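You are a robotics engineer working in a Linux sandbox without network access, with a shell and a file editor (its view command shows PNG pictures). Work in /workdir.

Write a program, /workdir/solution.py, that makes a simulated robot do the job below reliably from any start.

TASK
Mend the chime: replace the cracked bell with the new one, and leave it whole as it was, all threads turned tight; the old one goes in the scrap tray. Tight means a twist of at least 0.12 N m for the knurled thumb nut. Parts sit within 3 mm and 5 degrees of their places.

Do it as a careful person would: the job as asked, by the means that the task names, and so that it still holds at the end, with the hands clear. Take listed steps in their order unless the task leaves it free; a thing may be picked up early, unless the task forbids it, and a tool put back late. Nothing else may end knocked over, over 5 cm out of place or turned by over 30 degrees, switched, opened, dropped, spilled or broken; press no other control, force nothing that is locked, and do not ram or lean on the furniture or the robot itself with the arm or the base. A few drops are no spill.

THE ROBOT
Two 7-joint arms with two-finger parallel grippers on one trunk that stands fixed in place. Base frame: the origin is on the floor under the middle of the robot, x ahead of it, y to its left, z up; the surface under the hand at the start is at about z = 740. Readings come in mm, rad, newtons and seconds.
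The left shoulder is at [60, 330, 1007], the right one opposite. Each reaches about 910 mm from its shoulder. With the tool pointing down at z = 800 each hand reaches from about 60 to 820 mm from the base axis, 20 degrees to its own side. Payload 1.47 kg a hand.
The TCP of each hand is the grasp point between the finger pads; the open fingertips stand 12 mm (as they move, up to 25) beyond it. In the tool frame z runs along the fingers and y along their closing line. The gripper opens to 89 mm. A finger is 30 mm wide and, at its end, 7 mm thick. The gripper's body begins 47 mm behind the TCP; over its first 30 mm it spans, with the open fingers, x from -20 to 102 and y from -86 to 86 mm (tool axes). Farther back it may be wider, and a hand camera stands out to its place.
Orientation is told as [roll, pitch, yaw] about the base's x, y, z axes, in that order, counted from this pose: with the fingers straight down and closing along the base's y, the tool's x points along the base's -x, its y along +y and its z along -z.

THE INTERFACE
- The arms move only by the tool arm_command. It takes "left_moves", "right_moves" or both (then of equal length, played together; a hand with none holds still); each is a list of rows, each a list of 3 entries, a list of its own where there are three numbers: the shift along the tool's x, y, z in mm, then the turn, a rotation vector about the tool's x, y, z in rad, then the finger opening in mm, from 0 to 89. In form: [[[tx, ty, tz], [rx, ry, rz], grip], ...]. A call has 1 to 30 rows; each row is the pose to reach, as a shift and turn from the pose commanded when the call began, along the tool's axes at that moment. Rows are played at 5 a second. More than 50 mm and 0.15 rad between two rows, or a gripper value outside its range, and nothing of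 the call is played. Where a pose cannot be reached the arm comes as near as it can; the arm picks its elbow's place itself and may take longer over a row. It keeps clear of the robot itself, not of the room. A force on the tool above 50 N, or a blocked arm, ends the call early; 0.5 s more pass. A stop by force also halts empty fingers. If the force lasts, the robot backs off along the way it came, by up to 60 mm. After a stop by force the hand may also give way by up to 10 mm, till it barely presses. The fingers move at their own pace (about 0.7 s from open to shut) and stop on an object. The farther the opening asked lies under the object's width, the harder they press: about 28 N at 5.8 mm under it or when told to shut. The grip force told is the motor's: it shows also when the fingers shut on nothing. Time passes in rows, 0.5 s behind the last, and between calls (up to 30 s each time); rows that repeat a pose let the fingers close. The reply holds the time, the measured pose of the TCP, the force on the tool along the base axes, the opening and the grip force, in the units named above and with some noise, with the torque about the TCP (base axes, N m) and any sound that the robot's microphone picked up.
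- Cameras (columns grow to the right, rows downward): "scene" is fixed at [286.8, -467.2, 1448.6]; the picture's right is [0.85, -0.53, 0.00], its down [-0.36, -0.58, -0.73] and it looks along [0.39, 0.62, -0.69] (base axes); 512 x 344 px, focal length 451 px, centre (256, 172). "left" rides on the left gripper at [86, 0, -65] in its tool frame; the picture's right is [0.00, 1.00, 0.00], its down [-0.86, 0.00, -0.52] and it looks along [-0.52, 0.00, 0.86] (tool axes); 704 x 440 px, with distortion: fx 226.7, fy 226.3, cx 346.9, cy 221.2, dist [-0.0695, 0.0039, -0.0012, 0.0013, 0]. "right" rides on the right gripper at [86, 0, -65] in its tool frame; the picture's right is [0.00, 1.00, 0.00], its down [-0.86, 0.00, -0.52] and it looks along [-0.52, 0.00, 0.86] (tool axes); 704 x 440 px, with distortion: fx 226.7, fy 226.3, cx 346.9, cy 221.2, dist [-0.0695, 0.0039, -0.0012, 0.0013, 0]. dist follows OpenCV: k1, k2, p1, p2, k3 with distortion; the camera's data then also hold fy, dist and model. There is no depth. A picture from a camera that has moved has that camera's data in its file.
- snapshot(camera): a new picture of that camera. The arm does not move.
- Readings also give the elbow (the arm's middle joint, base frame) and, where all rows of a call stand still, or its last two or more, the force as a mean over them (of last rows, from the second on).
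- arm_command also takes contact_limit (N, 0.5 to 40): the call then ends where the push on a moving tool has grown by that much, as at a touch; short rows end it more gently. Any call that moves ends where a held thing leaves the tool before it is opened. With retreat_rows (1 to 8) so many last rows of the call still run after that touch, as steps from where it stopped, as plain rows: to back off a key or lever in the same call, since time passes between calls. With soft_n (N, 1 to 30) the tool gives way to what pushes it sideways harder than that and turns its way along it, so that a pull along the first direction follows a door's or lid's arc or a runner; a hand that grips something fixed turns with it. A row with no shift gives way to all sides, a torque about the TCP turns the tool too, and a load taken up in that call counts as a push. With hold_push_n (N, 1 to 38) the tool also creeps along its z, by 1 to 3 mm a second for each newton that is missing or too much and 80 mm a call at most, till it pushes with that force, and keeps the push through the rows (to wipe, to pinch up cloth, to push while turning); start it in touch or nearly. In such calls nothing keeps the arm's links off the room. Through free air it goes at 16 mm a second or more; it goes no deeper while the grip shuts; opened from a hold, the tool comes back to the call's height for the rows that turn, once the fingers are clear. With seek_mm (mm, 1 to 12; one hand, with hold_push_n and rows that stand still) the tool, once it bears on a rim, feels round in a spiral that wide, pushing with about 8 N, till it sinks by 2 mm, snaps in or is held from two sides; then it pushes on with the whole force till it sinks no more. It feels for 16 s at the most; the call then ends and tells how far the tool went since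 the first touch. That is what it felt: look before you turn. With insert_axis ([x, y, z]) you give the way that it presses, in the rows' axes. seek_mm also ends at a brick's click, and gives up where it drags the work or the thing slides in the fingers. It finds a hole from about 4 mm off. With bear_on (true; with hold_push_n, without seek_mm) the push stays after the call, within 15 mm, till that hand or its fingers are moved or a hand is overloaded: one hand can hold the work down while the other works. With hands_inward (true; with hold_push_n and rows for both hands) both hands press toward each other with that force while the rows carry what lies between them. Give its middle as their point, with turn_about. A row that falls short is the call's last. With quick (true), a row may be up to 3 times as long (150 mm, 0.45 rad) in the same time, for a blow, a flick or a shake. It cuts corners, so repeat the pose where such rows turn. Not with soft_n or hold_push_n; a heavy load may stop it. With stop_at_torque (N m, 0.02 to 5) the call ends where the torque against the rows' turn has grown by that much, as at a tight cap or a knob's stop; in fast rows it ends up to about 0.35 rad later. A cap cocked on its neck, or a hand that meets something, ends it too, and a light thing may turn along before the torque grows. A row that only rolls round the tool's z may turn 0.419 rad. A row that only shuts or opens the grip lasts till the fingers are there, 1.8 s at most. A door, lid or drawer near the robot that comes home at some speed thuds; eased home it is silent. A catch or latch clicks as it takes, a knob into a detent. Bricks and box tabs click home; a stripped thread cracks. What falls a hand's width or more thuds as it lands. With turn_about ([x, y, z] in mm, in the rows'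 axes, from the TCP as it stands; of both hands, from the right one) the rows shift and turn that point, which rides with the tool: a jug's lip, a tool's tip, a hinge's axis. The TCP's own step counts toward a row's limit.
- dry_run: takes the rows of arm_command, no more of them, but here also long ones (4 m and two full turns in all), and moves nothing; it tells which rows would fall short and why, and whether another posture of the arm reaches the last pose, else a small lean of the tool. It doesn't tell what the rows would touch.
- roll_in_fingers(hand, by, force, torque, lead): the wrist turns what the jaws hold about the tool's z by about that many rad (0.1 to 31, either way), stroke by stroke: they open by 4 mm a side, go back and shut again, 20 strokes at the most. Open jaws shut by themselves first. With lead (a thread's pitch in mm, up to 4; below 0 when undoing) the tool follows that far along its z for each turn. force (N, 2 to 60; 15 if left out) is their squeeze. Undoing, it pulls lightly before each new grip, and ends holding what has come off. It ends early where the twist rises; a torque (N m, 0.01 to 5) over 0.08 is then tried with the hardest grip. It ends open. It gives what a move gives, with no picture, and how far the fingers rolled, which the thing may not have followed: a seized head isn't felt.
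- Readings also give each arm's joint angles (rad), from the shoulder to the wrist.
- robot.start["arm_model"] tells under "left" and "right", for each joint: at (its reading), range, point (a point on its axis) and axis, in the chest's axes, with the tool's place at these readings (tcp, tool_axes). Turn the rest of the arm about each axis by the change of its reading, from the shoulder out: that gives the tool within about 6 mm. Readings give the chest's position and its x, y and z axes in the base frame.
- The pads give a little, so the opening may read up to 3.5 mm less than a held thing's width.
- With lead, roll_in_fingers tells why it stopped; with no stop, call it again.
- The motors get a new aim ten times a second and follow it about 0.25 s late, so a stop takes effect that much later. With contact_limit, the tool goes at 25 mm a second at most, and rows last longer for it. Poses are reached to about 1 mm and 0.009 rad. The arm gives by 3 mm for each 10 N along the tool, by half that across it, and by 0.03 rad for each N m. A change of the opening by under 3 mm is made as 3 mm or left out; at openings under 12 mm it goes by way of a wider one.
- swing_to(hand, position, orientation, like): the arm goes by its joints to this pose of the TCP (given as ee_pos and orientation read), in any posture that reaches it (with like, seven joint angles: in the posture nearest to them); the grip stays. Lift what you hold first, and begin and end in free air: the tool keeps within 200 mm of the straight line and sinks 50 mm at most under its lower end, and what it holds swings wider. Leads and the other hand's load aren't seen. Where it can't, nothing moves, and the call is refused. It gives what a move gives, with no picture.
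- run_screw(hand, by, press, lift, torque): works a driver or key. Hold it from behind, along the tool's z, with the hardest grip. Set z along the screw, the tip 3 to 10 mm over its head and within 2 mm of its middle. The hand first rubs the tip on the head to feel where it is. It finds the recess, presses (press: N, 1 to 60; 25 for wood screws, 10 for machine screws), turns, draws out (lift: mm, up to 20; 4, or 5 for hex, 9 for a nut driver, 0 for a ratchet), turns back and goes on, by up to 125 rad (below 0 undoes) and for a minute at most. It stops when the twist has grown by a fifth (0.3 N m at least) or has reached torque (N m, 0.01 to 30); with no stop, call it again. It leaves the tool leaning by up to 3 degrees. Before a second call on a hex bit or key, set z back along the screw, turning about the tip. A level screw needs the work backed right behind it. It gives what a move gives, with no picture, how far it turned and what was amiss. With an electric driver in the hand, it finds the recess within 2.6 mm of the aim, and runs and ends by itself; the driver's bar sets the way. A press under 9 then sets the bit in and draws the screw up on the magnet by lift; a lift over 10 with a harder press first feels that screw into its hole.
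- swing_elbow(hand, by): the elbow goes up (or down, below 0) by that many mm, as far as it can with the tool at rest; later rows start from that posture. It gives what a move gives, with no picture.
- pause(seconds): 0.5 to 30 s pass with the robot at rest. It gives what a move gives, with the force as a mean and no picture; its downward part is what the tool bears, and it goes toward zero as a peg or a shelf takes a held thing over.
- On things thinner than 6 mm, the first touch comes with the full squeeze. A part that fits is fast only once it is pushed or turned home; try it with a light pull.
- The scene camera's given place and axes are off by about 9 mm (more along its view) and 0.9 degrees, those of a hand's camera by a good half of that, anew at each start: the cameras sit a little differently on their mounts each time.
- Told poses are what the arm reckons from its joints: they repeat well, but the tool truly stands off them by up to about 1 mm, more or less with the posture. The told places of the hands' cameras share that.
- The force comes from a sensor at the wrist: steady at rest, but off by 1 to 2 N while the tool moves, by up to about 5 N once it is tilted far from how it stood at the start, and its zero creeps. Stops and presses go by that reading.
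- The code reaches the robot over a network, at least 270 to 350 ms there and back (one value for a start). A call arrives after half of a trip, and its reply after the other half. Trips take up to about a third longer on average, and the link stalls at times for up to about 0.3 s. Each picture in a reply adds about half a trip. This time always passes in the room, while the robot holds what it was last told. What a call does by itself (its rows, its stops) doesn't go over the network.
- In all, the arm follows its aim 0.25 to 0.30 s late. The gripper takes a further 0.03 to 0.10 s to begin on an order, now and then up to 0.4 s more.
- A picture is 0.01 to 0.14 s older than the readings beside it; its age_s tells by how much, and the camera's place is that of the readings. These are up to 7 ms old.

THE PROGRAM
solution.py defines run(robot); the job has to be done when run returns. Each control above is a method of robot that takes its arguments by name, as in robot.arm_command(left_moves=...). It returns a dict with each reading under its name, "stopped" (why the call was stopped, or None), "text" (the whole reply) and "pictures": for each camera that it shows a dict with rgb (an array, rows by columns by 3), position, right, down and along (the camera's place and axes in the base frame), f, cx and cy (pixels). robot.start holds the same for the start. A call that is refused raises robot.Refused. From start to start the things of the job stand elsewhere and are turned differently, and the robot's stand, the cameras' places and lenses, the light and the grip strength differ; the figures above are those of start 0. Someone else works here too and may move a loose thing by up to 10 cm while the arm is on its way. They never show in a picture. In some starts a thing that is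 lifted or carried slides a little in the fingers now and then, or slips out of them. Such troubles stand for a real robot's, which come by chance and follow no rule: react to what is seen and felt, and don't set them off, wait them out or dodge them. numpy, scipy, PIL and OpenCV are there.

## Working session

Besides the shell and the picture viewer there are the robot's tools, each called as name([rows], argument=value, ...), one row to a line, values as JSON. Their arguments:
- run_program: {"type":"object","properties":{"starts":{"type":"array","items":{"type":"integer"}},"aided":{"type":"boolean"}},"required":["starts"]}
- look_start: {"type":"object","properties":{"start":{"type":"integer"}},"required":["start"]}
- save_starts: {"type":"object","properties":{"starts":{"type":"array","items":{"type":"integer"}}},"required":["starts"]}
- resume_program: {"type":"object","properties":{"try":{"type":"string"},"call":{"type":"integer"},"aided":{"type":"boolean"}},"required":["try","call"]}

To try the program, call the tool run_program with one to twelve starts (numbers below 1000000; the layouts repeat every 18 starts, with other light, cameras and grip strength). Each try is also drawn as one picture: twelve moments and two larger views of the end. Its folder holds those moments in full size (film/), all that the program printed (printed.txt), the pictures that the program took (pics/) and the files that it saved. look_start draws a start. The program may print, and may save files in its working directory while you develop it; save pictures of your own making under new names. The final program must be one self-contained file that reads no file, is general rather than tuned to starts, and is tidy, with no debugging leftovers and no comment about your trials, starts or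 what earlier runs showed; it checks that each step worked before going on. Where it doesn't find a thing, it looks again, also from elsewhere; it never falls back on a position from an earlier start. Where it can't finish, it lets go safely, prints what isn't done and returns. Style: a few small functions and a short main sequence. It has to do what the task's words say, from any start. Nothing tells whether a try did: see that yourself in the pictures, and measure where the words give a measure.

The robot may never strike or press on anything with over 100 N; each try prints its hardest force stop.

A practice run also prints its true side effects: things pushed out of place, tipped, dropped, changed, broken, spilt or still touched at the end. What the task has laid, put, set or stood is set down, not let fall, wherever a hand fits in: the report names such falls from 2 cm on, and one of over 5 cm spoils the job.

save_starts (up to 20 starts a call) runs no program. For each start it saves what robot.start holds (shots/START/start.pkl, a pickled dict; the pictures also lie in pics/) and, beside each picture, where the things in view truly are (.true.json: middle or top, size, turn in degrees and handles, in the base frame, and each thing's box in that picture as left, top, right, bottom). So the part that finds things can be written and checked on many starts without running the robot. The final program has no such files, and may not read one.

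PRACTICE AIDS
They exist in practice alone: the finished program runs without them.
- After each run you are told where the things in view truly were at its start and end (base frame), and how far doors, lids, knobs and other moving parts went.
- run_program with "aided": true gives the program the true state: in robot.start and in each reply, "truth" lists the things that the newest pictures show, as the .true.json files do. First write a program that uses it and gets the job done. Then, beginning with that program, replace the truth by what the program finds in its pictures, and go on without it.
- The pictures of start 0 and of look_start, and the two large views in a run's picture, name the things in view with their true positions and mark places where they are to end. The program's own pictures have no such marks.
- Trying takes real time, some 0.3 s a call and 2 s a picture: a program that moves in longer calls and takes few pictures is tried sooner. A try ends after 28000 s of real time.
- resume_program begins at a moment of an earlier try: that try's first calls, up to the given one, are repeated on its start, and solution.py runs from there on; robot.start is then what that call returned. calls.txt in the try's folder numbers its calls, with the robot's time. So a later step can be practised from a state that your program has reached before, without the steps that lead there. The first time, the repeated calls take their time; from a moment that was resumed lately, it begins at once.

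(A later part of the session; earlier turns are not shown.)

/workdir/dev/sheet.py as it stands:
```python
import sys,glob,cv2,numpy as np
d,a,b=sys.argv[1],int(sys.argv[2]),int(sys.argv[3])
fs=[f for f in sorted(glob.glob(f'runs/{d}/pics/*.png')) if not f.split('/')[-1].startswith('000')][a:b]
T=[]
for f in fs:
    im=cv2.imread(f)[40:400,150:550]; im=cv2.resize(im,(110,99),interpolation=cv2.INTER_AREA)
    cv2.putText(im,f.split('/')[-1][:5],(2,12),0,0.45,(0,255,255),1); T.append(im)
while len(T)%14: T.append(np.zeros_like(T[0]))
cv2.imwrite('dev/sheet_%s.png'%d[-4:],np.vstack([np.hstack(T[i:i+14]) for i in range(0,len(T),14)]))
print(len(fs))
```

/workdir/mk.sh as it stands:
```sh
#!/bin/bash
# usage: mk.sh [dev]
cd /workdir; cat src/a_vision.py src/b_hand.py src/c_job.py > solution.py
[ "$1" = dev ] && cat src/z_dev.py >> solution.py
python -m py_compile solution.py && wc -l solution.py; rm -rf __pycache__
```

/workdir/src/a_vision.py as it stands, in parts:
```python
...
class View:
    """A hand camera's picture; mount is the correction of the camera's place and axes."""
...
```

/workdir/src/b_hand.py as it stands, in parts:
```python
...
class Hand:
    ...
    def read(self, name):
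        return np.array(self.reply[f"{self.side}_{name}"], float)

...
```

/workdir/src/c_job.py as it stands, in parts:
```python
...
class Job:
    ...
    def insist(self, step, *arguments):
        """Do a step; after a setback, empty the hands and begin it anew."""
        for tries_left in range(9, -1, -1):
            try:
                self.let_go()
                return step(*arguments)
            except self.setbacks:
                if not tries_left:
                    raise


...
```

resume_program(try="041_start117", call=154, aided=true)

```text
start 117: the program ran to its end; ended at 531 s after 43 calls; force stops 0; side effects: none; picture: runs/042_start117/film.png
truly, at the start (base frame, mm): largest bell middle [720.0, 90.0, 773.0], turned -90.0 degrees; second largest bell middle [720.0, 90.0, 797.0], turned -90.0 degrees; middle bell middle [720.0, 90.0, 821.0], turned -90.0 degrees; new bell middle [571.0, -147.0, 751.0], turned 105.0 degrees; smallest bell middle [720.0, 90.0, 869.0], turned -90.0 degrees; red fibre collet middle [720.0, 90.0, 883.0], turned -90.0 degrees; knurled thumb nut middle [720.0, 90.0, 893.0], turned -90.0 degrees; cracked bell middle [720.0, 90.0, 845.0], turned -90.0 degrees; scrap top [780.0, 310.0, 744.0], turned -90.0 degrees; fly arbor middle [593.0, -298.0, 777.0], turned -90.0 degrees
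truly, at the end (base frame, mm): largest bell middle [720.0, 90.0, 773.0], turned -90.0 degrees; second largest bell middle [720.0, 90.0, 797.0], turned -90.0 degrees; middle bell middle [720.0, 90.0, 821.0], turned -90.0 degrees; new bell middle [571.0, -147.0, 751.0], turned 105.0 degrees; smallest bell middle [720.0, 90.0, 869.0], turned -89.0 degrees; red fibre collet middle [720.0, 90.0, 883.0], turned -89.0 degrees; knurled thumb nut middle [584.0, 76.0, 746.0], turned 113.0 degrees; cracked bell middle [720.0, 90.0, 845.0], turned -90.0 degrees; scrap top [780.0, 310.0, 744.0], turned -90.0 degrees; bell stand middle [720.0, 90.0, 820.0], turned -90.0 degrees; scrap tray middle [780.0, 310.0, 752.0], turned -90.0 degrees; warning wheel middle [593.0, -368.0, 777.0], turned -90.0 degrees; great wheel middle [655.0, -403.0, 777.0], turned -90.0 degrees; front plate with pillars middle [720.0, -560.0, 782.0], turned -90.0 degrees; pin wheel middle [655.0, -333.0, 777.0], turned -90.0 degrees; fly arbor middle [593.0, -298.0, 777.0], turned -90.0 degrees
0 11.5 tcp [583.8  75.3 777.3] f0 0.7 f [-0.1 -0.6  2.6] w 0.0 [([584.0, 75.0, 746.0], 180, 113.0, [740.0, 753.0])]
0 10 tcp [583.4  75.3 774.9] f0 0.4 f [ 0.1 -0.4  1. ] w 12.8 [([584.0, 75.0, 747.0], 179, 113.0, [740.0, 753.0])]
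0 9.3 tcp [583.3  75.5 774.2] f0 0.8 f [-0.1 -0.3  0.8] w 12.8 [([584.0, 75.0, 746.0], 180, 113.0, [740.0, 753.0])]
0 8.6 tcp [583.7  75.6 774. ] f0 2.8 f [-0.2  0.   3. ] w 12.8 [([584.0, 76.0, 746.0], 180, 113.0, [740.0, 753.0])]
0.25 10 tcp [583.7  75.5 774.9] f0 0.2 f [-0.2 -0.1  0.3] w 13.9 [([584.0, 76.0, 747.0], 180, 113.0, [740.0, 753.0])]
0.5 10 tcp [583.3  75.6 775.1] f0 0.3 f [ 0.  -0.1  0.5] w 13.9 [([584.0, 76.0, 747.0], 180, 113.0, [740.0, 753.0])]
0.8 10 tcp [583.6  75.5 774.9] f0 0.3 f [-0.3 -0.3  0.3] w 12.8 [([584.0, 76.0, 747.0], 180, 112.0, [740.0, 753.0])]
0.8 9.3 tcp [583.5  75.5 774.1] f0 0.8 f [0.2 0.  0.6] w 12.8 [([584.0, 76.0, 747.0], 180, 113.0, [740.0, 753.0])]
```

```bash
cd /workdir && sed -i 's/for tries_left in range(9, -1, -1):/for tries_left in reversed(range(15)):/' src/c_job.py && ./mk.sh && awk 'length>120' solution.py; diff dev/final_v1.py solution.py; cp solution.py dev/final_v2.py
```

```text
862 solution.py
712,714c712,716
<         if not any("come off" in hand.roll(by=-31, lead=-1) for _ in range(6)):
<             raise Mishap("the nut does not come off")
<         hand.shut_on(NUT, NUT.width, hand.place)
---
>         for _ in range(10):
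>             if "come off" in hand.roll(by=-31, lead=-1):
>                 return hand.shut_on(NUT, NUT.width, hand.place)
>             hand.settle(np.r_[self.stand[:2], hand.place[2]], tries=2)
>         raise Mishap("the nut does not come off")
789c791
<         for _ in range(6):
---
>         for _ in range(10):
837c839
<         for tries_left in range(9, -1, -1):
---
>         for tries_left in reversed(range(15)):
```

run_program(starts=[1012,1013,1014,1015,1016,1017,1019,1021,1023,1024,1026,1028])

```text
start 1012: the program ran to its end; ended at 905 s after 341 calls; force stops 0; side effects: none; picture: runs/043_start1012/film.png
truly, at the start (base frame, mm): largest bell middle [620.0, 40.0, 773.0], turned -90.0 degrees; second largest bell middle [620.0, 40.0, 797.0], turned -90.0 degrees; middle bell middle [620.0, 40.0, 821.0], turned -90.0 degrees; new bell middle [466.0, -32.0, 751.0], turned 38.0 degrees; smallest bell middle [620.0, 40.0, 869.0], turned -90.0 degrees; red fibre collet middle [620.0, 40.0, 883.0], turned -90.0 degrees; knurled thumb nut middle [620.0, 40.0, 893.0], turned -90.0 degrees; cracked bell middle [620.0, 40.0, 845.0], turned -90.0 degrees; scrap top [680.0, 260.0, 744.0], turned -90.0 degrees; fly arbor middle [493.0, -348.0, 777.0], turned -90.0 degrees
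truly, at the end (base frame, mm): largest bell middle [620.0, 40.0, 773.0], turned -90.0 degrees; second largest bell middle [620.0, 40.0, 797.0], turned -90.0 degrees; middle bell middle [620.0, 40.0, 821.0], turned -90.0 degrees; new bell middle [620.0, 40.0, 845.0], turned 52.0 degrees; smallest bell middle [620.0, 40.0, 869.0], turned -90.0 degrees; red fibre collet middle [620.0, 40.0, 882.0], turned -90.0 degrees; knurled thumb nut middle [620.0, 40.0, 893.0], turned 27.0 degrees; cracked bell middle [684.0, 263.0, 755.0], turned -68.0 degrees; scrap top [680.0, 260.0, 744.0], turned -90.0 degrees; scrap tray middle [680.0, 260.0, 752.0], turned -90.0 degrees; bell stand middle [620.0, 40.0, 820.0], turned -90.0 degrees; fly arbor middle [493.0, -348.0, 777.0], turned -90.0 degrees

start 1013: the program ran to its end; ended at 961 s after 391 calls; force stops 0; side effects: none; picture: runs/043_start1013/film.png
truly, at the start (base frame, mm): largest bell middle [620.0, 40.0, 773.0], turned -90.0 degrees; second largest bell middle [620.0, 40.0, 797.0], turned -90.0 degrees; middle bell middle [620.0, 40.0, 821.0], turned -90.0 degrees; new bell middle [594.0, -194.0, 751.0], turned 29.0 degrees; smallest bell middle [620.0, 40.0, 869.0], turned -90.0 degrees; red fibre collet middle [620.0, 40.0, 883.0], turned -90.0 degrees; knurled thumb nut middle [620.0, 40.0, 893.0], turned -90.0 degrees; cracked bell middle [620.0, 40.0, 845.0], turned -90.0 degrees; scrap top [680.0, 260.0, 744.0], turned -90.0 degrees; fly arbor middle [493.0, -348.0, 777.0], turned -90.0 degrees; bell stand middle [620.0, 40.0, 820.0], turned -90.0 degrees
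truly, at the end (base frame, mm): largest bell middle [620.0, 40.0, 773.0], turned -90.0 degrees; second largest bell middle [620.0, 40.0, 797.0], turned -90.0 degrees; middle bell middle [620.0, 40.0, 821.0], turned -90.0 degrees; new bell middle [620.0, 40.0, 845.0], turned 66.0 degrees; smallest bell middle [620.0, 40.0, 869.0], turned -90.0 degrees; red fibre collet middle [620.0, 40.0, 882.0], turned -90.0 degrees; knurled thumb nut middle [620.0, 40.0, 893.0], turned 41.0 degrees; cracked bell middle [682.0, 262.0, 755.0], turned -69.0 degrees; scrap top [680.0, 260.0, 744.0], turned -90.0 degrees; scrap tray middle [680.0, 260.0, 752.0], turned -90.0 degrees; bell stand middle [620.0, 40.0, 820.0], turned -90.0 degrees; fly arbor middle [493.0, -348.0, 777.0], turned -90.0 degrees

start 1014: the program ran to its end; ended at 976 s after 386 calls; force stops 0; side effects: none; picture: runs/043_start1014/film.png
truly, at the start (base frame, mm): largest bell middle [620.0, 40.0, 773.0], turned -90.0 degrees; second largest bell middle [620.0, 40.0, 797.0], turned -90.0 degrees; middle bell middle [620.0, 40.0, 821.0], turned -90.0 degrees; new bell middle [656.0, -148.0, 751.0], turned -47.0 degrees; smallest bell middle [620.0, 40.0, 869.0], turned -90.0 degrees; knurled thumb nut middle [620.0, 40.0, 893.0], turned -90.0 degrees; cracked bell middle [620.0, 40.0, 845.0], turned -90.0 degrees; scrap top [680.0, 260.0, 744.0], turned -90.0 degrees; fly arbor middle [493.0, -348.0, 777.0], turned -90.0 degrees; bell stand middle [620.0, 40.0, 820.0], turned -90.0 degrees; scrap tray middle [680.0, 260.0, 752.0], turned -90.0 degrees; warning wheel middle [493.0, -418.0, 777.0], turned -90.0 degrees; pin wheel middle [555.0, -383.0, 777.0], turned -90.0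 degrees
truly, at the end (base frame, mm): largest bell middle [620.0, 40.0, 773.0], turned -90.0 degrees; second largest bell middle [620.0, 40.0, 797.0], turned -90.0 degrees; middle bell middle [620.0, 40.0, 821.0], turned -90.0 degrees; new bell middle [620.0, 40.0, 845.0], turned -23.0 degrees; smallest bell middle [620.0, 40.0, 869.0], turned -90.0 degrees; red fibre collet middle [620.0, 40.0, 882.0], turned -90.0 degrees; knurled thumb nut middle [620.0, 40.0, 893.0], turned 26.0 degrees; cracked bell middle [683.0, 262.0, 755.0], turned -69.0 degrees; scrap top [680.0, 260.0, 744.0], turned -90.0 degrees; scrap tray middle [680.0, 260.0, 752.0], turned -90.0 degrees; fly arbor middle [493.0, -348.0, 777.0], turned -90.0 degrees; bell stand middle [620.0, 40.0, 820.0], turned -90.0 degrees; warning wheel middle [493.0, -418.0, 777.0], turned -90.0 degrees; pin wheel middle [555.0, -383.0, 777.0], turned -90.0 degrees

start 1015: the program ran to its end; ended at 998 s after 387 calls; force stops 0; side effects: none; picture: runs/043_start1015/film.png
truly, at the start (base frame, mm): largest bell middle [620.0, 40.0, 773.0], turned -90.0 degrees; second largest bell middle [620.0, 40.0, 797.0], turned -90.0 degrees; middle bell middle [620.0, 40.0, 821.0], turned -90.0 degrees; new bell middle [664.0, -154.0, 751.0], turned 123.0 degrees; smallest bell middle [620.0, 40.0, 869.0], turned -90.0 degrees; red fibre collet middle [620.0, 40.0, 883.0], turned -90.0 degrees; knurled thumb nut middle [620.0, 40.0, 893.0], turned -90.0 degrees; cracked bell middle [620.0, 40.0, 845.0], turned -90.0 degrees; scrap top [680.0, 260.0, 744.0], turned -90.0 degrees; fly arbor middle [493.0, -348.0, 777.0], turned -90.0 degrees
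truly, at the end (base frame, mm): largest bell middle [620.0, 40.0, 773.0], turned -90.0 degrees; second largest bell middle [620.0, 40.0, 797.0], turned -90.0 degrees; middle bell middle [620.0, 40.0, 821.0], turned -90.0 degrees; new bell middle [620.0, 40.0, 845.0], turned 152.0 degrees; smallest bell middle [620.0, 40.0, 869.0], turned -90.0 degrees; red fibre collet middle [620.0, 40.0, 882.0], turned -90.0 degrees; knurled thumb nut middle [620.0, 40.0, 893.0], turned 26.0 degrees; cracked bell middle [683.0, 263.0, 755.0], turned -68.0 degrees; scrap top [680.0, 260.0, 744.0], turned -90.0 degrees; scrap tray middle [680.0, 260.0, 752.0], turned -90.0 degrees; bell stand middle [620.0, 40.0, 820.0], turned -90.0 degrees; fly arbor middle [493.0, -348.0, 777.0], turned -90.0 degrees

start 1016: the program ran to its end; ended at 1389 s after 648 calls; force stops 0; side effects: none; picture: runs/043_start1016/film.png
truly, at the start (base frame, mm): largest bell middle [670.0, -10.0, 773.0], turned -90.0 degrees; second largest bell middle [670.0, -10.0, 797.0], turned -90.0 degrees; middle bell middle [670.0, -10.0, 821.0], turned -90.0 degrees; new bell middle [638.0, -199.0, 751.0], turned 130.0 degrees; smallest bell middle [670.0, -10.0, 869.0], turned -90.0 degrees; red fibre collet middle [670.0, -10.0, 883.0], turned -90.0 degrees; knurled thumb nut middle [670.0, -10.0, 893.0], turned -90.0 degrees; cracked bell middle [670.0, -10.0, 845.0], turned -90.0 degrees; scrap top [730.0, 210.0, 744.0], turned -90.0 degrees
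truly, at the end (base frame, mm): largest bell middle [670.0, -10.0, 773.0], turned -90.0 degrees; second largest bell middle [670.0, -10.0, 797.0], turned -90.0 degrees; middle bell middle [670.0, -10.0, 821.0], turned -90.0 degrees; new bell middle [670.0, -10.0, 845.0], turned 157.0 degrees; smallest bell middle [670.0, -10.0, 869.0], turned -89.0 degrees; red fibre collet middle [669.0, 124.0, 744.0], turned -80.0 degrees; knurled thumb nut middle [600.0, 120.0, 746.0], turned 100.0 degrees; cracked bell middle [734.0, 211.0, 755.0], turned -70.0 degrees; scrap top [732.0, 210.0, 744.0], turned -89.0 degrees; scrap tray middle [732.0, 210.0, 752.0], turned -89.0 degrees; bell stand middle [670.0, -10.0, 820.0], turned -90.0 degrees
Gave up: the collet is no longer there. Not done: put on the collet, put on the thumb nut

start 1017: the program ran to its end; ended at 935 s after 369 calls; force stops 0; side effects: none; picture: runs/043_start1017/film.png
truly, at the start (base frame, mm): largest bell middle [720.0, 90.0, 773.0], turned -90.0 degrees; second largest bell middle [720.0, 90.0, 797.0], turned -90.0 degrees; middle bell middle [720.0, 90.0, 821.0], turned -90.0 degrees; new bell middle [571.0, -147.0, 751.0], turned 105.0 degrees; smallest bell middle [720.0, 90.0, 869.0], turned -90.0 degrees; knurled thumb nut middle [720.0, 90.0, 893.0], turned -90.0 degrees; cracked bell middle [720.0, 90.0, 845.0], turned -90.0 degrees; scrap top [780.0, 310.0, 744.0], turned -90.0 degrees; fly arbor middle [593.0, -298.0, 777.0], turned -90.0 degrees; warning wheel middle [593.0, -368.0, 777.0], turned -90.0 degrees
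truly, at the end (base frame, mm): largest bell middle [720.0, 90.0, 773.0], turned -90.0 degrees; second largest bell middle [720.0, 90.0, 797.0], turned -90.0 degrees; middle bell middle [720.0, 90.0, 821.0], turned -90.0 degrees; new bell middle [720.0, 90.0, 845.0], turned 127.0 degrees; smallest bell middle [720.0, 90.0, 869.0], turned -90.0 degrees; red fibre collet middle [720.0, 90.0, 882.0], turned -90.0 degrees; knurled thumb nut middle [720.0, 90.0, 893.0], turned 37.0 degrees; cracked bell middle [783.0, 311.0, 755.0], turned -71.0 degrees; scrap top [780.0, 310.0, 744.0], turned -90.0 degrees; scrap tray middle [780.0, 310.0, 752.0], turned -90.0 degrees; bell stand middle [720.0, 90.0, 820.0], turned -90.0 degrees; fly arbor middle [593.0, -298.0, 777.0], turned -90.0 degrees; chime leaflet middle [979.0, 182.0, 873.0], turned -91.0 degrees; warning wheel middle [593.0, -368.0, 777.0], turned -90.0 degrees

start 1019: the program ran to its end; ended at 932 s after 351 calls; force stops 0; side effects: none; picture: runs/043_start1019/film.png
truly, at the start (base frame, mm): largest bell middle [670.0, 90.0, 773.0], turned -90.0 degrees; second largest bell middle [670.0, 90.0, 797.0], turned -90.0 degrees; middle bell middle [670.0, 90.0, 821.0], turned -90.0 degrees; new bell middle [657.0, -20.0, 751.0], turned 135.0 degrees; smallest bell middle [670.0, 90.0, 869.0], turned -90.0 degrees; red fibre collet middle [670.0, 90.0, 883.0], turned -90.0 degrees; knurled thumb nut middle [670.0, 90.0, 893.0], turned -90.0 degrees; cracked bell middle [670.0, 90.0, 845.0], turned -90.0 degrees; scrap top [730.0, 310.0, 744.0], turned -90.0 degrees; fly arbor middle [543.0, -298.0, 777.0], turned -90.0 degrees
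truly, at the end (base frame, mm): largest bell middle [670.0, 90.0, 773.0], turned -90.0 degrees; second largest bell middle [670.0, 90.0, 797.0], turned -90.0 degrees; middle bell middle [670.0, 90.0, 821.0], turned -90.0 degrees; new bell middle [670.0, 90.0, 845.0], turned 97.0 degrees; smallest bell middle [670.0, 90.0, 869.0], turned -90.0 degrees; red fibre collet middle [670.0, 90.0, 882.0], turned -90.0 degrees; knurled thumb nut middle [670.0, 90.0, 893.0], turned 22.0 degrees; cracked bell middle [734.0, 312.0, 755.0], turned -70.0 degrees; scrap top [730.0, 310.0, 744.0], turned -90.0 degrees; scrap tray middle [730.0, 310.0, 752.0], turned -90.0 degrees; bell stand middle [670.0, 90.0, 820.0], turned -90.0 degrees; fly arbor middle [543.0, -298.0, 777.0], turned -90.0 degrees

start 1021: the program ran to its end; ended at 991 s after 395 calls; force stops 0; side effects: none; picture: runs/043_start1021/film.png
truly, at the start (base frame, mm): largest bell middle [620.0, 40.0, 773.0], turned -90.0 degrees; second largest bell middle [620.0, 40.0, 797.0], turned -90.0 degrees; middle bell middle [620.0, 40.0, 821.0], turned -90.0 degrees; new bell middle [650.0, -83.0, 751.0], turned 65.0 degrees; smallest bell middle [620.0, 40.0, 869.0], turned -90.0 degrees; red fibre collet middle [620.0, 40.0, 883.0], turned -90.0 degrees; knurled thumb nut middle [620.0, 40.0, 893.0], turned -90.0 degrees; cracked bell middle [620.0, 40.0, 845.0], turned -90.0 degrees; scrap top [680.0, 260.0, 744.0], turned -90.0 degrees; fly arbor middle [493.0, -348.0, 777.0], turned -90.0 degrees; pin wheel middle [555.0, -383.0, 777.0], turned -90.0 degrees; warning wheel middle [493.0, -418.0, 777.0], turned -90.0 degrees; strike train block middle [525.0, -405.0, 748.0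], turned -90.0 degrees; bell stand middle [620.0, 40.0, 820.0], turned -90.0 degrees; great wheel middle [555.0, -453.0, 777.0], turned -90.0 degrees
truly, at the end (base frame, mm): largest bell middle [620.0, 40.0, 773.0], turned -90.0 degrees; second largest bell middle [620.0, 40.0, 797.0], turned -90.0 degrees; middle bell middle [620.0, 40.0, 821.0], turned -90.0 degrees; new bell middle [620.0, 40.0, 845.0], turned -66.0 degrees; smallest bell middle [620.0, 40.0, 869.0], turned -90.0 degrees; red fibre collet middle [620.0, 40.0, 882.0], turned -90.0 degrees; knurled thumb nut middle [620.0, 40.0, 893.0], turned 29.0 degrees; cracked bell middle [684.0, 263.0, 755.0], turned -69.0 degrees; scrap top [680.0, 260.0, 744.0], turned -90.0 degrees; fly arbor middle [493.0, -348.0, 777.0], turned -90.0 degrees; scrap tray middle [680.0, 260.0, 752.0], turned -90.0 degrees; pin wheel middle [555.0, -383.0, 777.0], turned -90.0 degrees; warning wheel middle [493.0, -418.0, 777.0], turned -90.0 degrees; bell stand middle [620.0, 40.0, 820.0], turned -90.0 degrees; strike train block middle [525.0, -405.0, 748.0], turned -90.0 degrees; chime leaflet middle [863.0, 151.0, 873.0], turned -94.0 degrees

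start 1023: the program ran to its end; ended at 1060 s after 483 calls; force stops 0; side effects: none; picture: runs/043_start1023/film.png
truly, at the start (base frame, mm): largest bell middle [620.0, 40.0, 773.0], turned -90.0 degrees; second largest bell middle [620.0, 40.0, 797.0], turned -90.0 degrees; middle bell middle [620.0, 40.0, 821.0], turned -90.0 degrees; new bell middle [462.0, -96.0, 751.0], turned -26.0 degrees; smallest bell middle [620.0, 40.0, 869.0], turned -90.0 degrees; red fibre collet middle [620.0, 40.0, 883.0], turned -90.0 degrees; knurled thumb nut middle [620.0, 40.0, 893.0], turned -90.0 degrees; cracked bell middle [620.0, 40.0, 845.0], turned -90.0 degrees; scrap top [680.0, 260.0, 744.0], turned -90.0 degrees; fly arbor middle [493.0, -348.0, 777.0], turned -90.0 degrees; bell stand middle [620.0, 40.0, 820.0], turned -90.0 degrees; scrap tray middle [680.0, 260.0, 752.0], turned -90.0 degrees
truly, at the end (base frame, mm): largest bell middle [620.0, 40.0, 773.0], turned -90.0 degrees; second largest bell middle [620.0, 40.0, 797.0], turned -90.0 degrees; middle bell middle [620.0, 40.0, 821.0], turned -90.0 degrees; new bell middle [461.0, -96.0, 751.0], turned -26.0 degrees; boxwood spacer middle [528.0, 87.0, 747.0], turned -66.0 degrees; smallest bell middle [507.0, 112.0, 749.0], turned -88.0 degrees; red fibre collet middle [550.0, 230.0, 744.0], turned -74.0 degrees; knurled thumb nut middle [550.0, 169.0, 746.0], turned 100.0 degrees; cracked bell middle [620.0, 40.0, 845.0], turned -90.0 degrees; scrap top [680.0, 260.0, 744.0], turned -90.0 degrees; scrap tray middle [680.0, 260.0, 752.0], turned -90.0 degrees; bell stand middle [620.0, 40.0, 820.0], turned -90.0 degrees; fly arbor middle [493.0, -348.0, 777.0],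 turned -90.0 degrees
Gave up: the spacer is no longer there. Not done: take off the spacer, scrap the cracked bell, put on the new bell, put on the spacer, put on the smallest bell, put on the collet, put on the thumb nut

start 1024: the program ran to its end; ended at 996 s after 391 calls; force stops 0; side effects: none; picture: runs/043_start1024/film.png
truly, at the start (base frame, mm): largest bell middle [720.0, 90.0, 773.0], turned -90.0 degrees; second largest bell middle [720.0, 90.0, 797.0], turned -90.0 degrees; middle bell middle [720.0, 90.0, 821.0], turned -90.0 degrees; new bell middle [621.0, -126.0, 751.0], turned 3.0 degrees; smallest bell middle [720.0, 90.0, 869.0], turned -90.0 degrees; red fibre collet middle [720.0, 90.0, 883.0], turned -90.0 degrees; knurled thumb nut middle [720.0, 90.0, 893.0], turned -90.0 degrees; cracked bell middle [720.0, 90.0, 845.0], turned -90.0 degrees; scrap top [780.0, 310.0, 744.0], turned -90.0 degrees; fly arbor middle [593.0, -298.0, 777.0], turned -90.0 degrees; warning wheel middle [593.0, -368.0, 777.0], turned -90.0 degrees; bell stand middle [720.0, 90.0, 820.0], turned -90.0 degrees
truly, at the end (base frame, mm): largest bell middle [720.0, 90.0, 773.0], turned -90.0 degrees; second largest bell middle [720.0, 90.0, 797.0], turned -90.0 degrees; middle bell middle [720.0, 90.0, 821.0], turned -90.0 degrees; new bell middle [720.0, 89.0, 845.0], turned 25.0 degrees; smallest bell middle [720.0, 90.0, 869.0], turned -90.0 degrees; red fibre collet middle [720.0, 90.0, 882.0], turned -91.0 degrees; knurled thumb nut middle [720.0, 90.0, 893.0], turned 109.0 degrees; cracked bell middle [784.0, 312.0, 755.0], turned -72.0 degrees; scrap top [780.0, 310.0, 744.0], turned -90.0 degrees; scrap tray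 middle [780.0, 310.0, 752.0], turned -90.0 degrees; bell stand middle [720.0, 90.0, 820.0], turned -90.0 degrees; fly arbor middle [593.0, -298.0, 777.0], turned -90.0 degrees; warning wheel middle [593.0, -368.0, 777.0], turned -90.0 degrees

start 1026: the program ran to its end; ended at 1263 s after 566 calls; force stops 0; side effects: none; picture: runs/043_start1026/film.png
truly, at the start (base frame, mm): largest bell middle [620.0, 40.0, 773.0], turned -90.0 degrees; second largest bell middle [620.0, 40.0, 797.0], turned -90.0 degrees; middle bell middle [620.0, 40.0, 821.0], turned -90.0 degrees; new bell middle [571.0, -157.0, 751.0], turned -23.0 degrees; smallest bell middle [620.0, 40.0, 869.0], turned -90.0 degrees; red fibre collet middle [620.0, 40.0, 883.0], turned -90.0 degrees; knurled thumb nut middle [620.0, 40.0, 893.0], turned -90.0 degrees; cracked bell middle [620.0, 40.0, 845.0], turned -90.0 degrees; scrap top [680.0, 260.0, 744.0], turned -90.0 degrees; fly arbor middle [493.0, -348.0, 777.0], turned -90.0 degrees; warning wheel middle [493.0, -418.0, 777.0], turned -90.0 degrees; pin wheel middle [555.0, -383.0, 777.0], turned -90.0 degrees; strike train block middle [525.0, -405.0, 748.0], turned -90.0 degrees; great wheel middle [555.0, -453.0, 777.0], turned -90.0 degrees; bell stand middle [620.0, 40.0, 820.0], turned -90.0 degrees
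truly, at the end (base frame, mm): largest bell middle [620.0, 40.0, 773.0], turned -90.0 degrees; second largest bell middle [620.0, 40.0, 797.0], turned -90.0 degrees; middle bell middle [620.0, 40.0, 821.0], turned -90.0 degrees; new bell middle [571.0, -157.0, 751.0], turned -23.0 degrees; boxwood spacer middle [557.0, 162.0, 763.0], turned -121.0 degrees; smallest bell middle [505.0, 112.0, 749.0], turned -88.0 degrees; red fibre collet middle [550.0, 231.0, 744.0], turned -73.0 degrees; knurled thumb nut middle [555.0, 159.0, 746.0], turned 46.0 degrees; cracked bell middle [620.0, 40.0, 845.0], turned -90.0 degrees; scrap top [680.0, 260.0, 744.0], turned -90.0 degrees; fly arbor middle [493.0, -348.0, 777.0], turned -90.0 degrees; scrap tray middle [680.0, 260.0, 752.0], turned -90.0 degrees; warning wheel middle [493.0, -418.0, 777.0], turned -90.0 degrees; pin wheel middle [555.0, -383.0, 777.0], turned -90.0 degrees; bell stand middle [620.0, 40.0, 820.0], turned -90.0 degrees; strike train block middle [525.0, -405.0, 748.0], turned -90.0 degrees
Gave up: the fingers missed the spacer. Not done: take off the spacer, scrap the cracked bell, put on the new bell, put on the spacer, put on the smallest bell, put on the collet, put on the thumb nut

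start 1028: the program ran to its end; ended at 871 s after 341 calls; force stops 0; side effects: none; picture: runs/043_start1028/film.png
truly, at the start (base frame, mm): largest bell middle [620.0, 40.0, 773.0], turned -90.0 degrees; second largest bell middle [620.0, 40.0, 797.0], turned -90.0 degrees; middle bell middle [620.0, 40.0, 821.0], turned -90.0 degrees; new bell middle [494.0, 21.0, 751.0], turned 68.0 degrees; smallest bell middle [620.0, 40.0, 869.0], turned -90.0 degrees; red fibre collet middle [620.0, 40.0, 883.0], turned -90.0 degrees; knurled thumb nut middle [620.0, 40.0, 893.0], turned -90.0 degrees; cracked bell middle [620.0, 40.0, 845.0], turned -90.0 degrees; scrap top [680.0, 260.0, 744.0], turned -90.0 degrees
truly, at the end (base frame, mm): largest bell middle [620.0, 40.0, 773.0], turned -90.0 degrees; second largest bell middle [620.0, 40.0, 797.0], turned -90.0 degrees; middle bell middle [620.0, 40.0, 821.0], turned -90.0 degrees; new bell middle [620.0, 40.0, 845.0], turned 75.0 degrees; smallest bell middle [620.0, 40.0, 869.0], turned -87.0 degrees; red fibre collet middle [620.0, 40.0, 882.0], turned -90.0 degrees; knurled thumb nut middle [620.0, 40.0, 893.0], turned 35.0 degrees; cracked bell middle [683.0, 261.0, 755.0], turned -69.0 degrees; scrap top [680.0, 260.0, 744.0], turned -90.0 degrees; scrap tray middle [680.0, 260.0, 752.0], turned -90.0 degrees; bell stand middle [620.0, 40.0, 820.0], turned -90.0 degrees
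```

```bash
cd /workdir && python dev/sheet.py 043_start1016 54 96; python dev/sheet.py 043_start1023 18 46; python dev/sheet.py 043_start1026 18 60
```

```text
42
28
42
```

View /workdir/dev/sheet_1016.png

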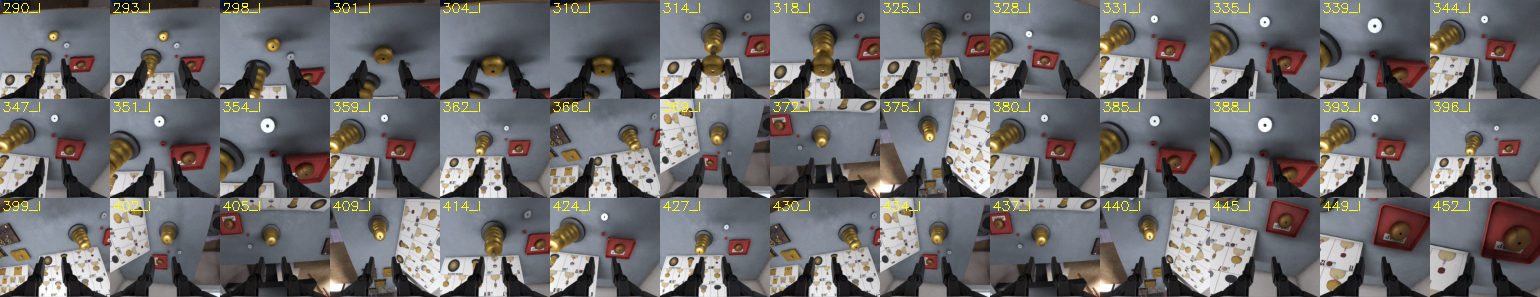

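View /workdir/dev/sheet_1023.png

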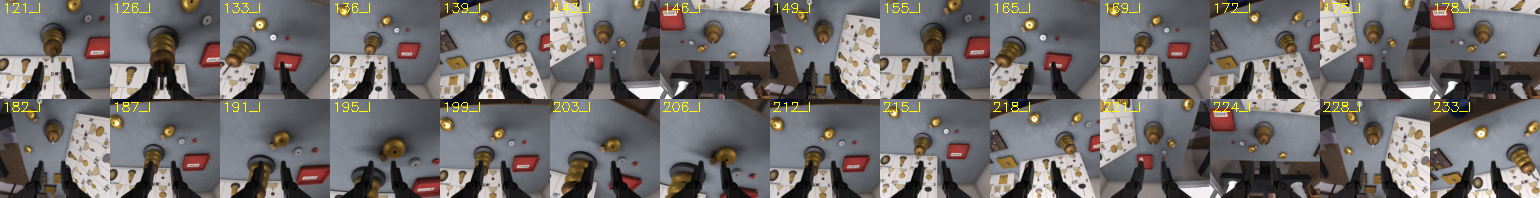

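View /workdir/dev/sheet_1026.png

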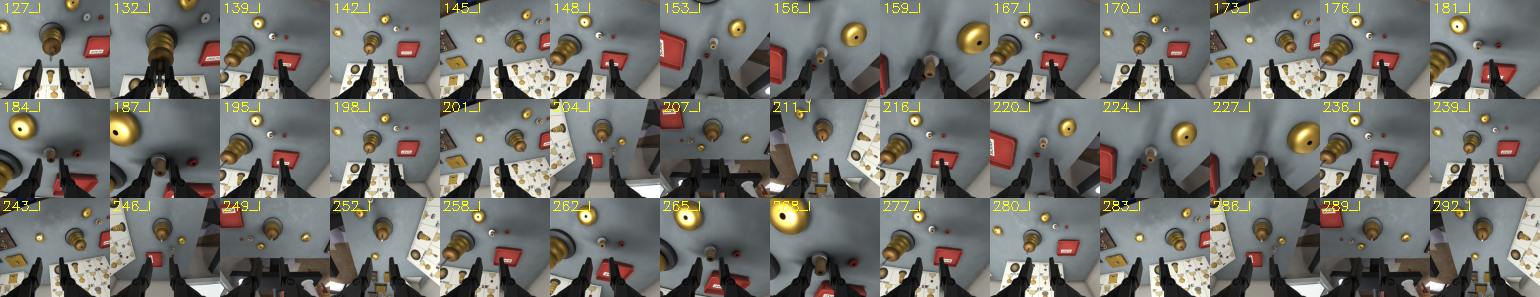

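```bash
cd /workdir && ./mk.sh dev && sed -i 's/reversed(range(15))/reversed(range(6))/' solution.py
```

```text
906 solution.py
```

run_program(starts=[1016,1023], aided=true)

```text
start 1016: the program ran to its end; ended at 1007 s after 396 calls; force stops 0; side effects: none; picture: runs/044_start1016/film.png
truly, at the start (base frame, mm): largest bell middle [670.0, -10.0, 773.0], turned -90.0 degrees; second largest bell middle [670.0, -10.0, 797.0], turned -90.0 degrees; middle bell middle [670.0, -10.0, 821.0], turned -90.0 degrees; new bell middle [638.0, -199.0, 751.0], turned 130.0 degrees; smallest bell middle [670.0, -10.0, 869.0], turned -90.0 degrees; red fibre collet middle [670.0, -10.0, 883.0], turned -90.0 degrees; knurled thumb nut middle [670.0, -10.0, 893.0], turned -90.0 degrees; cracked bell middle [670.0, -10.0, 845.0], turned -90.0 degrees; scrap top [730.0, 210.0, 744.0], turned -90.0 degrees
truly, at the end (base frame, mm): largest bell middle [670.0, -10.0, 773.0], turned -90.0 degrees; second largest bell middle [670.0, -10.0, 797.0], turned -90.0 degrees; middle bell middle [670.0, -10.0, 821.0], turned -90.0 degrees; new bell middle [670.0, -11.0, 845.0], turned 154.0 degrees; smallest bell middle [670.0, -10.0, 869.0], turned -90.0 degrees; red fibre collet middle [670.0, -10.0, 882.0], turned -90.0 degrees; knurled thumb nut middle [670.0, -10.0, 893.0], turned 32.0 degrees; cracked bell middle [732.0, 213.0, 755.0], turned -70.0 degrees; scrap top [730.0, 210.0, 744.0], turned -90.0 degrees; scrap tray middle [730.0, 210.0, 752.0], turned -90.0 degrees; bell stand middle [670.0, -10.0, 820.0], turned -90.0 degrees
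[236|591] mishap: the spacer is no longer there

start 1023: the program ran to its end; ended at 876 s after 345 calls; force stops 0; side effects: none; picture: runs/044_start1023/film.png
truly, at the start (base frame, mm): largest bell middle [620.0, 40.0, 773.0], turned -90.0 degrees; second largest bell middle [620.0, 40.0, 797.0], turned -90.0 degrees; middle bell middle [620.0, 40.0, 821.0], turned -90.0 degrees; new bell middle [462.0, -96.0, 751.0], turned -26.0 degrees; smallest bell middle [620.0, 40.0, 869.0], turned -90.0 degrees; red fibre collet middle [620.0, 40.0, 883.0], turned -90.0 degrees; knurled thumb nut middle [620.0, 40.0, 893.0], turned -90.0 degrees; cracked bell middle [620.0, 40.0, 845.0], turned -90.0 degrees; scrap top [680.0, 260.0, 744.0], turned -90.0 degrees; fly arbor middle [493.0, -348.0, 777.0], turned -90.0 degrees; bell stand middle [620.0, 40.0, 820.0], turned -90.0 degrees; scrap tray middle [680.0, 260.0, 752.0], turned -90.0 degrees
truly, at the end (base frame, mm): largest bell middle [620.0, 40.0, 773.0], turned -90.0 degrees; second largest bell middle [620.0, 40.0, 797.0], turned -90.0 degrees; middle bell middle [620.0, 40.0, 821.0], turned -90.0 degrees; new bell middle [619.0, 40.0, 845.0], turned -7.0 degrees; smallest bell middle [620.0, 40.0, 869.0], turned -90.0 degrees; red fibre collet middle [620.0, 40.0, 882.0], turned -90.0 degrees; knurled thumb nut middle [620.0, 40.0, 893.0], turned 28.0 degrees; cracked bell middle [683.0, 262.0, 755.0], turned -69.0 degrees; scrap top [680.0, 260.0, 744.0], turned -90.0 degrees; scrap tray middle [680.0, 260.0, 752.0], turned -90.0 degrees; bell stand middle [620.0, 40.0, 820.0], turned -90.0 degrees; fly arbor middle [493.0, -348.0, 777.0], turned -90.0 degrees
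```

```bash
cd /workdir && ./mk.sh && grep -h "fit survey" runs/044_start1016/log.txt runs/044_start1023/log.txt | cut -c1-150; cat > dev/off.py <<'E'
import sys,json,glob,types,cv2,numpy as np
np.set_printoptions(precision=2,suppress=True,linewidth=200)
M=types.ModuleType('M'); sys.modules['M']=M
exec(''.join(open(f'/workdir/src/{n}.py').read() for n in('a_vision','b_hand','c_job')),M.__dict__)
from M import *
def load(run,n,mount):
    f=glob.glob(f'/workdir/runs/{run}/pics/{n:03d}_[lr]*.png')[0]; p=json.load(open(f[:-3]+'json')); p['rgb']=cv2.imread(f)[...,::-1]
    return View(p,np.array(p['position']),np.array(mount)/[1,1,1,57,57,57])
E
cat runs/043_start1016/pics/339_left.json | head -c 500; python - <<'E'
import cv2,numpy as np
def c(r,n,x,y,w=150,h=110): return cv2.resize(cv2.imread(f'/workdir/runs/{r}/pics/{n}_left.png')[y-h//2:y+h//2,x-w//2:x+w//2],None,fx=2.6,fy=2.6,interpolation=cv2.INTER_CUBIC)
a=[c('043_start1016',335,350,200),c('043_start1016',339,350,235),c('043_start1016',354,350,235)]
b=[c('043_start1023',191,350,190),c('043_start1023',195,370,220),c('043_start1023',206,370,250)]
cv2.imwrite('/workdir/dev/z.png',np.vstack([np.hstack(a),np.hstack(b)]))
E
```

```text
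862 solution.py
[4|6] fit survey>find_stand>find_near [672.69 -12.2  740.  ] d [ 0.19 -1.2   0.  ] tilt 0.0 m 0.71 c 0.60
[20|39] fit survey>calibrate>find_near [672.7  -12.19 740.  ] d [0.01 0.01 0.  ] tilt 0.0 m 0.72 c 0.60
[20|39] fit survey>calibrate>find_near [673.5  -14.26 740.  ] d [ 0.81 -0.06  0.  ] tilt 0.0 m 0.66 c 0.52
[20|39] fit survey>calibrate>find_near [666.48 -12.62 740.  ] d [-0.21 -0.42  0.  ] tilt 0.0 m 0.58 c 0.46
[20|39] fit survey>calibrate>find_near [668.46  -5.44 740.  ] d [-0.23  0.76  0.  ] tilt 0.0 m 0.60 c 0.46
[20|39] fit survey>calibrate>find_near [674.57  -6.86 740.  ] d [-0.11  1.34  0.  ] tilt 0.0 m 0.57 c 0.46
[20|39] fit survey>calibrate>find_near [673.69 -13.67 740.  ] d [1.   0.53 0.  ] tilt 0.0 m 0.57 c 0.45
[20|39] fit survey>calibrate [670.64  -9.71 738.39] d [-2.05  2.49 -1.61] tilt 0.0 m 0.84 c 0.69 [ 2.99 -2.93 -5.79 -0.33  0.23  0.18]
[23|51] fit survey [670.58  -9.68 739.96] d [-0.06  0.02  0.  ] tilt 0.0 m 0.83 c 0.68 [ 2.99 -2.15 -7.11 -0.34  0.23  0.18]
[4|6] fit survey>find_stand>find_near [623.71  35.94 740.  ] d [0.21 0.44 0.  ] tilt 0.0 m 0.73 c 0.61
[20|36] fit survey>calibrate>find_near [623.76  35.95 740.  ] d [0.05 0.01 0.  ] tilt 0.0 m 0.74 c 0.62
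[20|36] fit survey>calibrate>find_near [624.09  36.93 740.  ] d [0.38 0.98 0.  ] tilt 0.0 m 0.53 c 0.41
[20|36] fit survey>calibrate>find_near [616.24  34.01 740.  ] d [-1.47  2.07  0.  ] tilt 0.0 m 0.44 c 0.32
[20|36] fit survey>calibrate>find_near [615.74  43.25 740.  ] d [ 0.03 -0.7   0.  ] tilt 0.0 m 0.56 c 0.44
[20|36] fit survey>calibrate>find_near [623.05  44.6  740.  ] d [-0.66  0.66  0.  ] tilt 0.0 m 0.61 c 0.49
[20|36] fit survey>calibrate>find_near [625.17  36.7  740.  ] d [-2.54  0.76  0.  ] tilt 0.0 m 0.44 c 0.30
[20|36] fit survey>calibrate [620.04  39.82 742.69] d [-3.67  3.88  2.69] tilt 0.0 m 0.82 c 0.68 [ 2.19 -5.42 -1.02 -0.37  0.26 -0.4 ]
[24|50] fit survey [620.05  39.81 739.76] d [ 0.01 -0.01  0.  ] tilt 0.0 m 0.82 c 0.68 [ 2.19 -6.97  1.48 -0.38  0.26 -0.41]
{"position": [585.1, 113.5, 864.0], "right": [-0.1199, 0.9928, 0.0021], "down": [0.85, 0.1015, 0.5169], "along": [0.5129, 0.0637, -0.8561], "f": 226.7, "cx": 346.9, "cy": 221.2, "fy": 226.3, "dist": [-0.0695, 0.0039, -0.0012, 0.0013, 0], "model": "radial", "age_s": 0.026}
```

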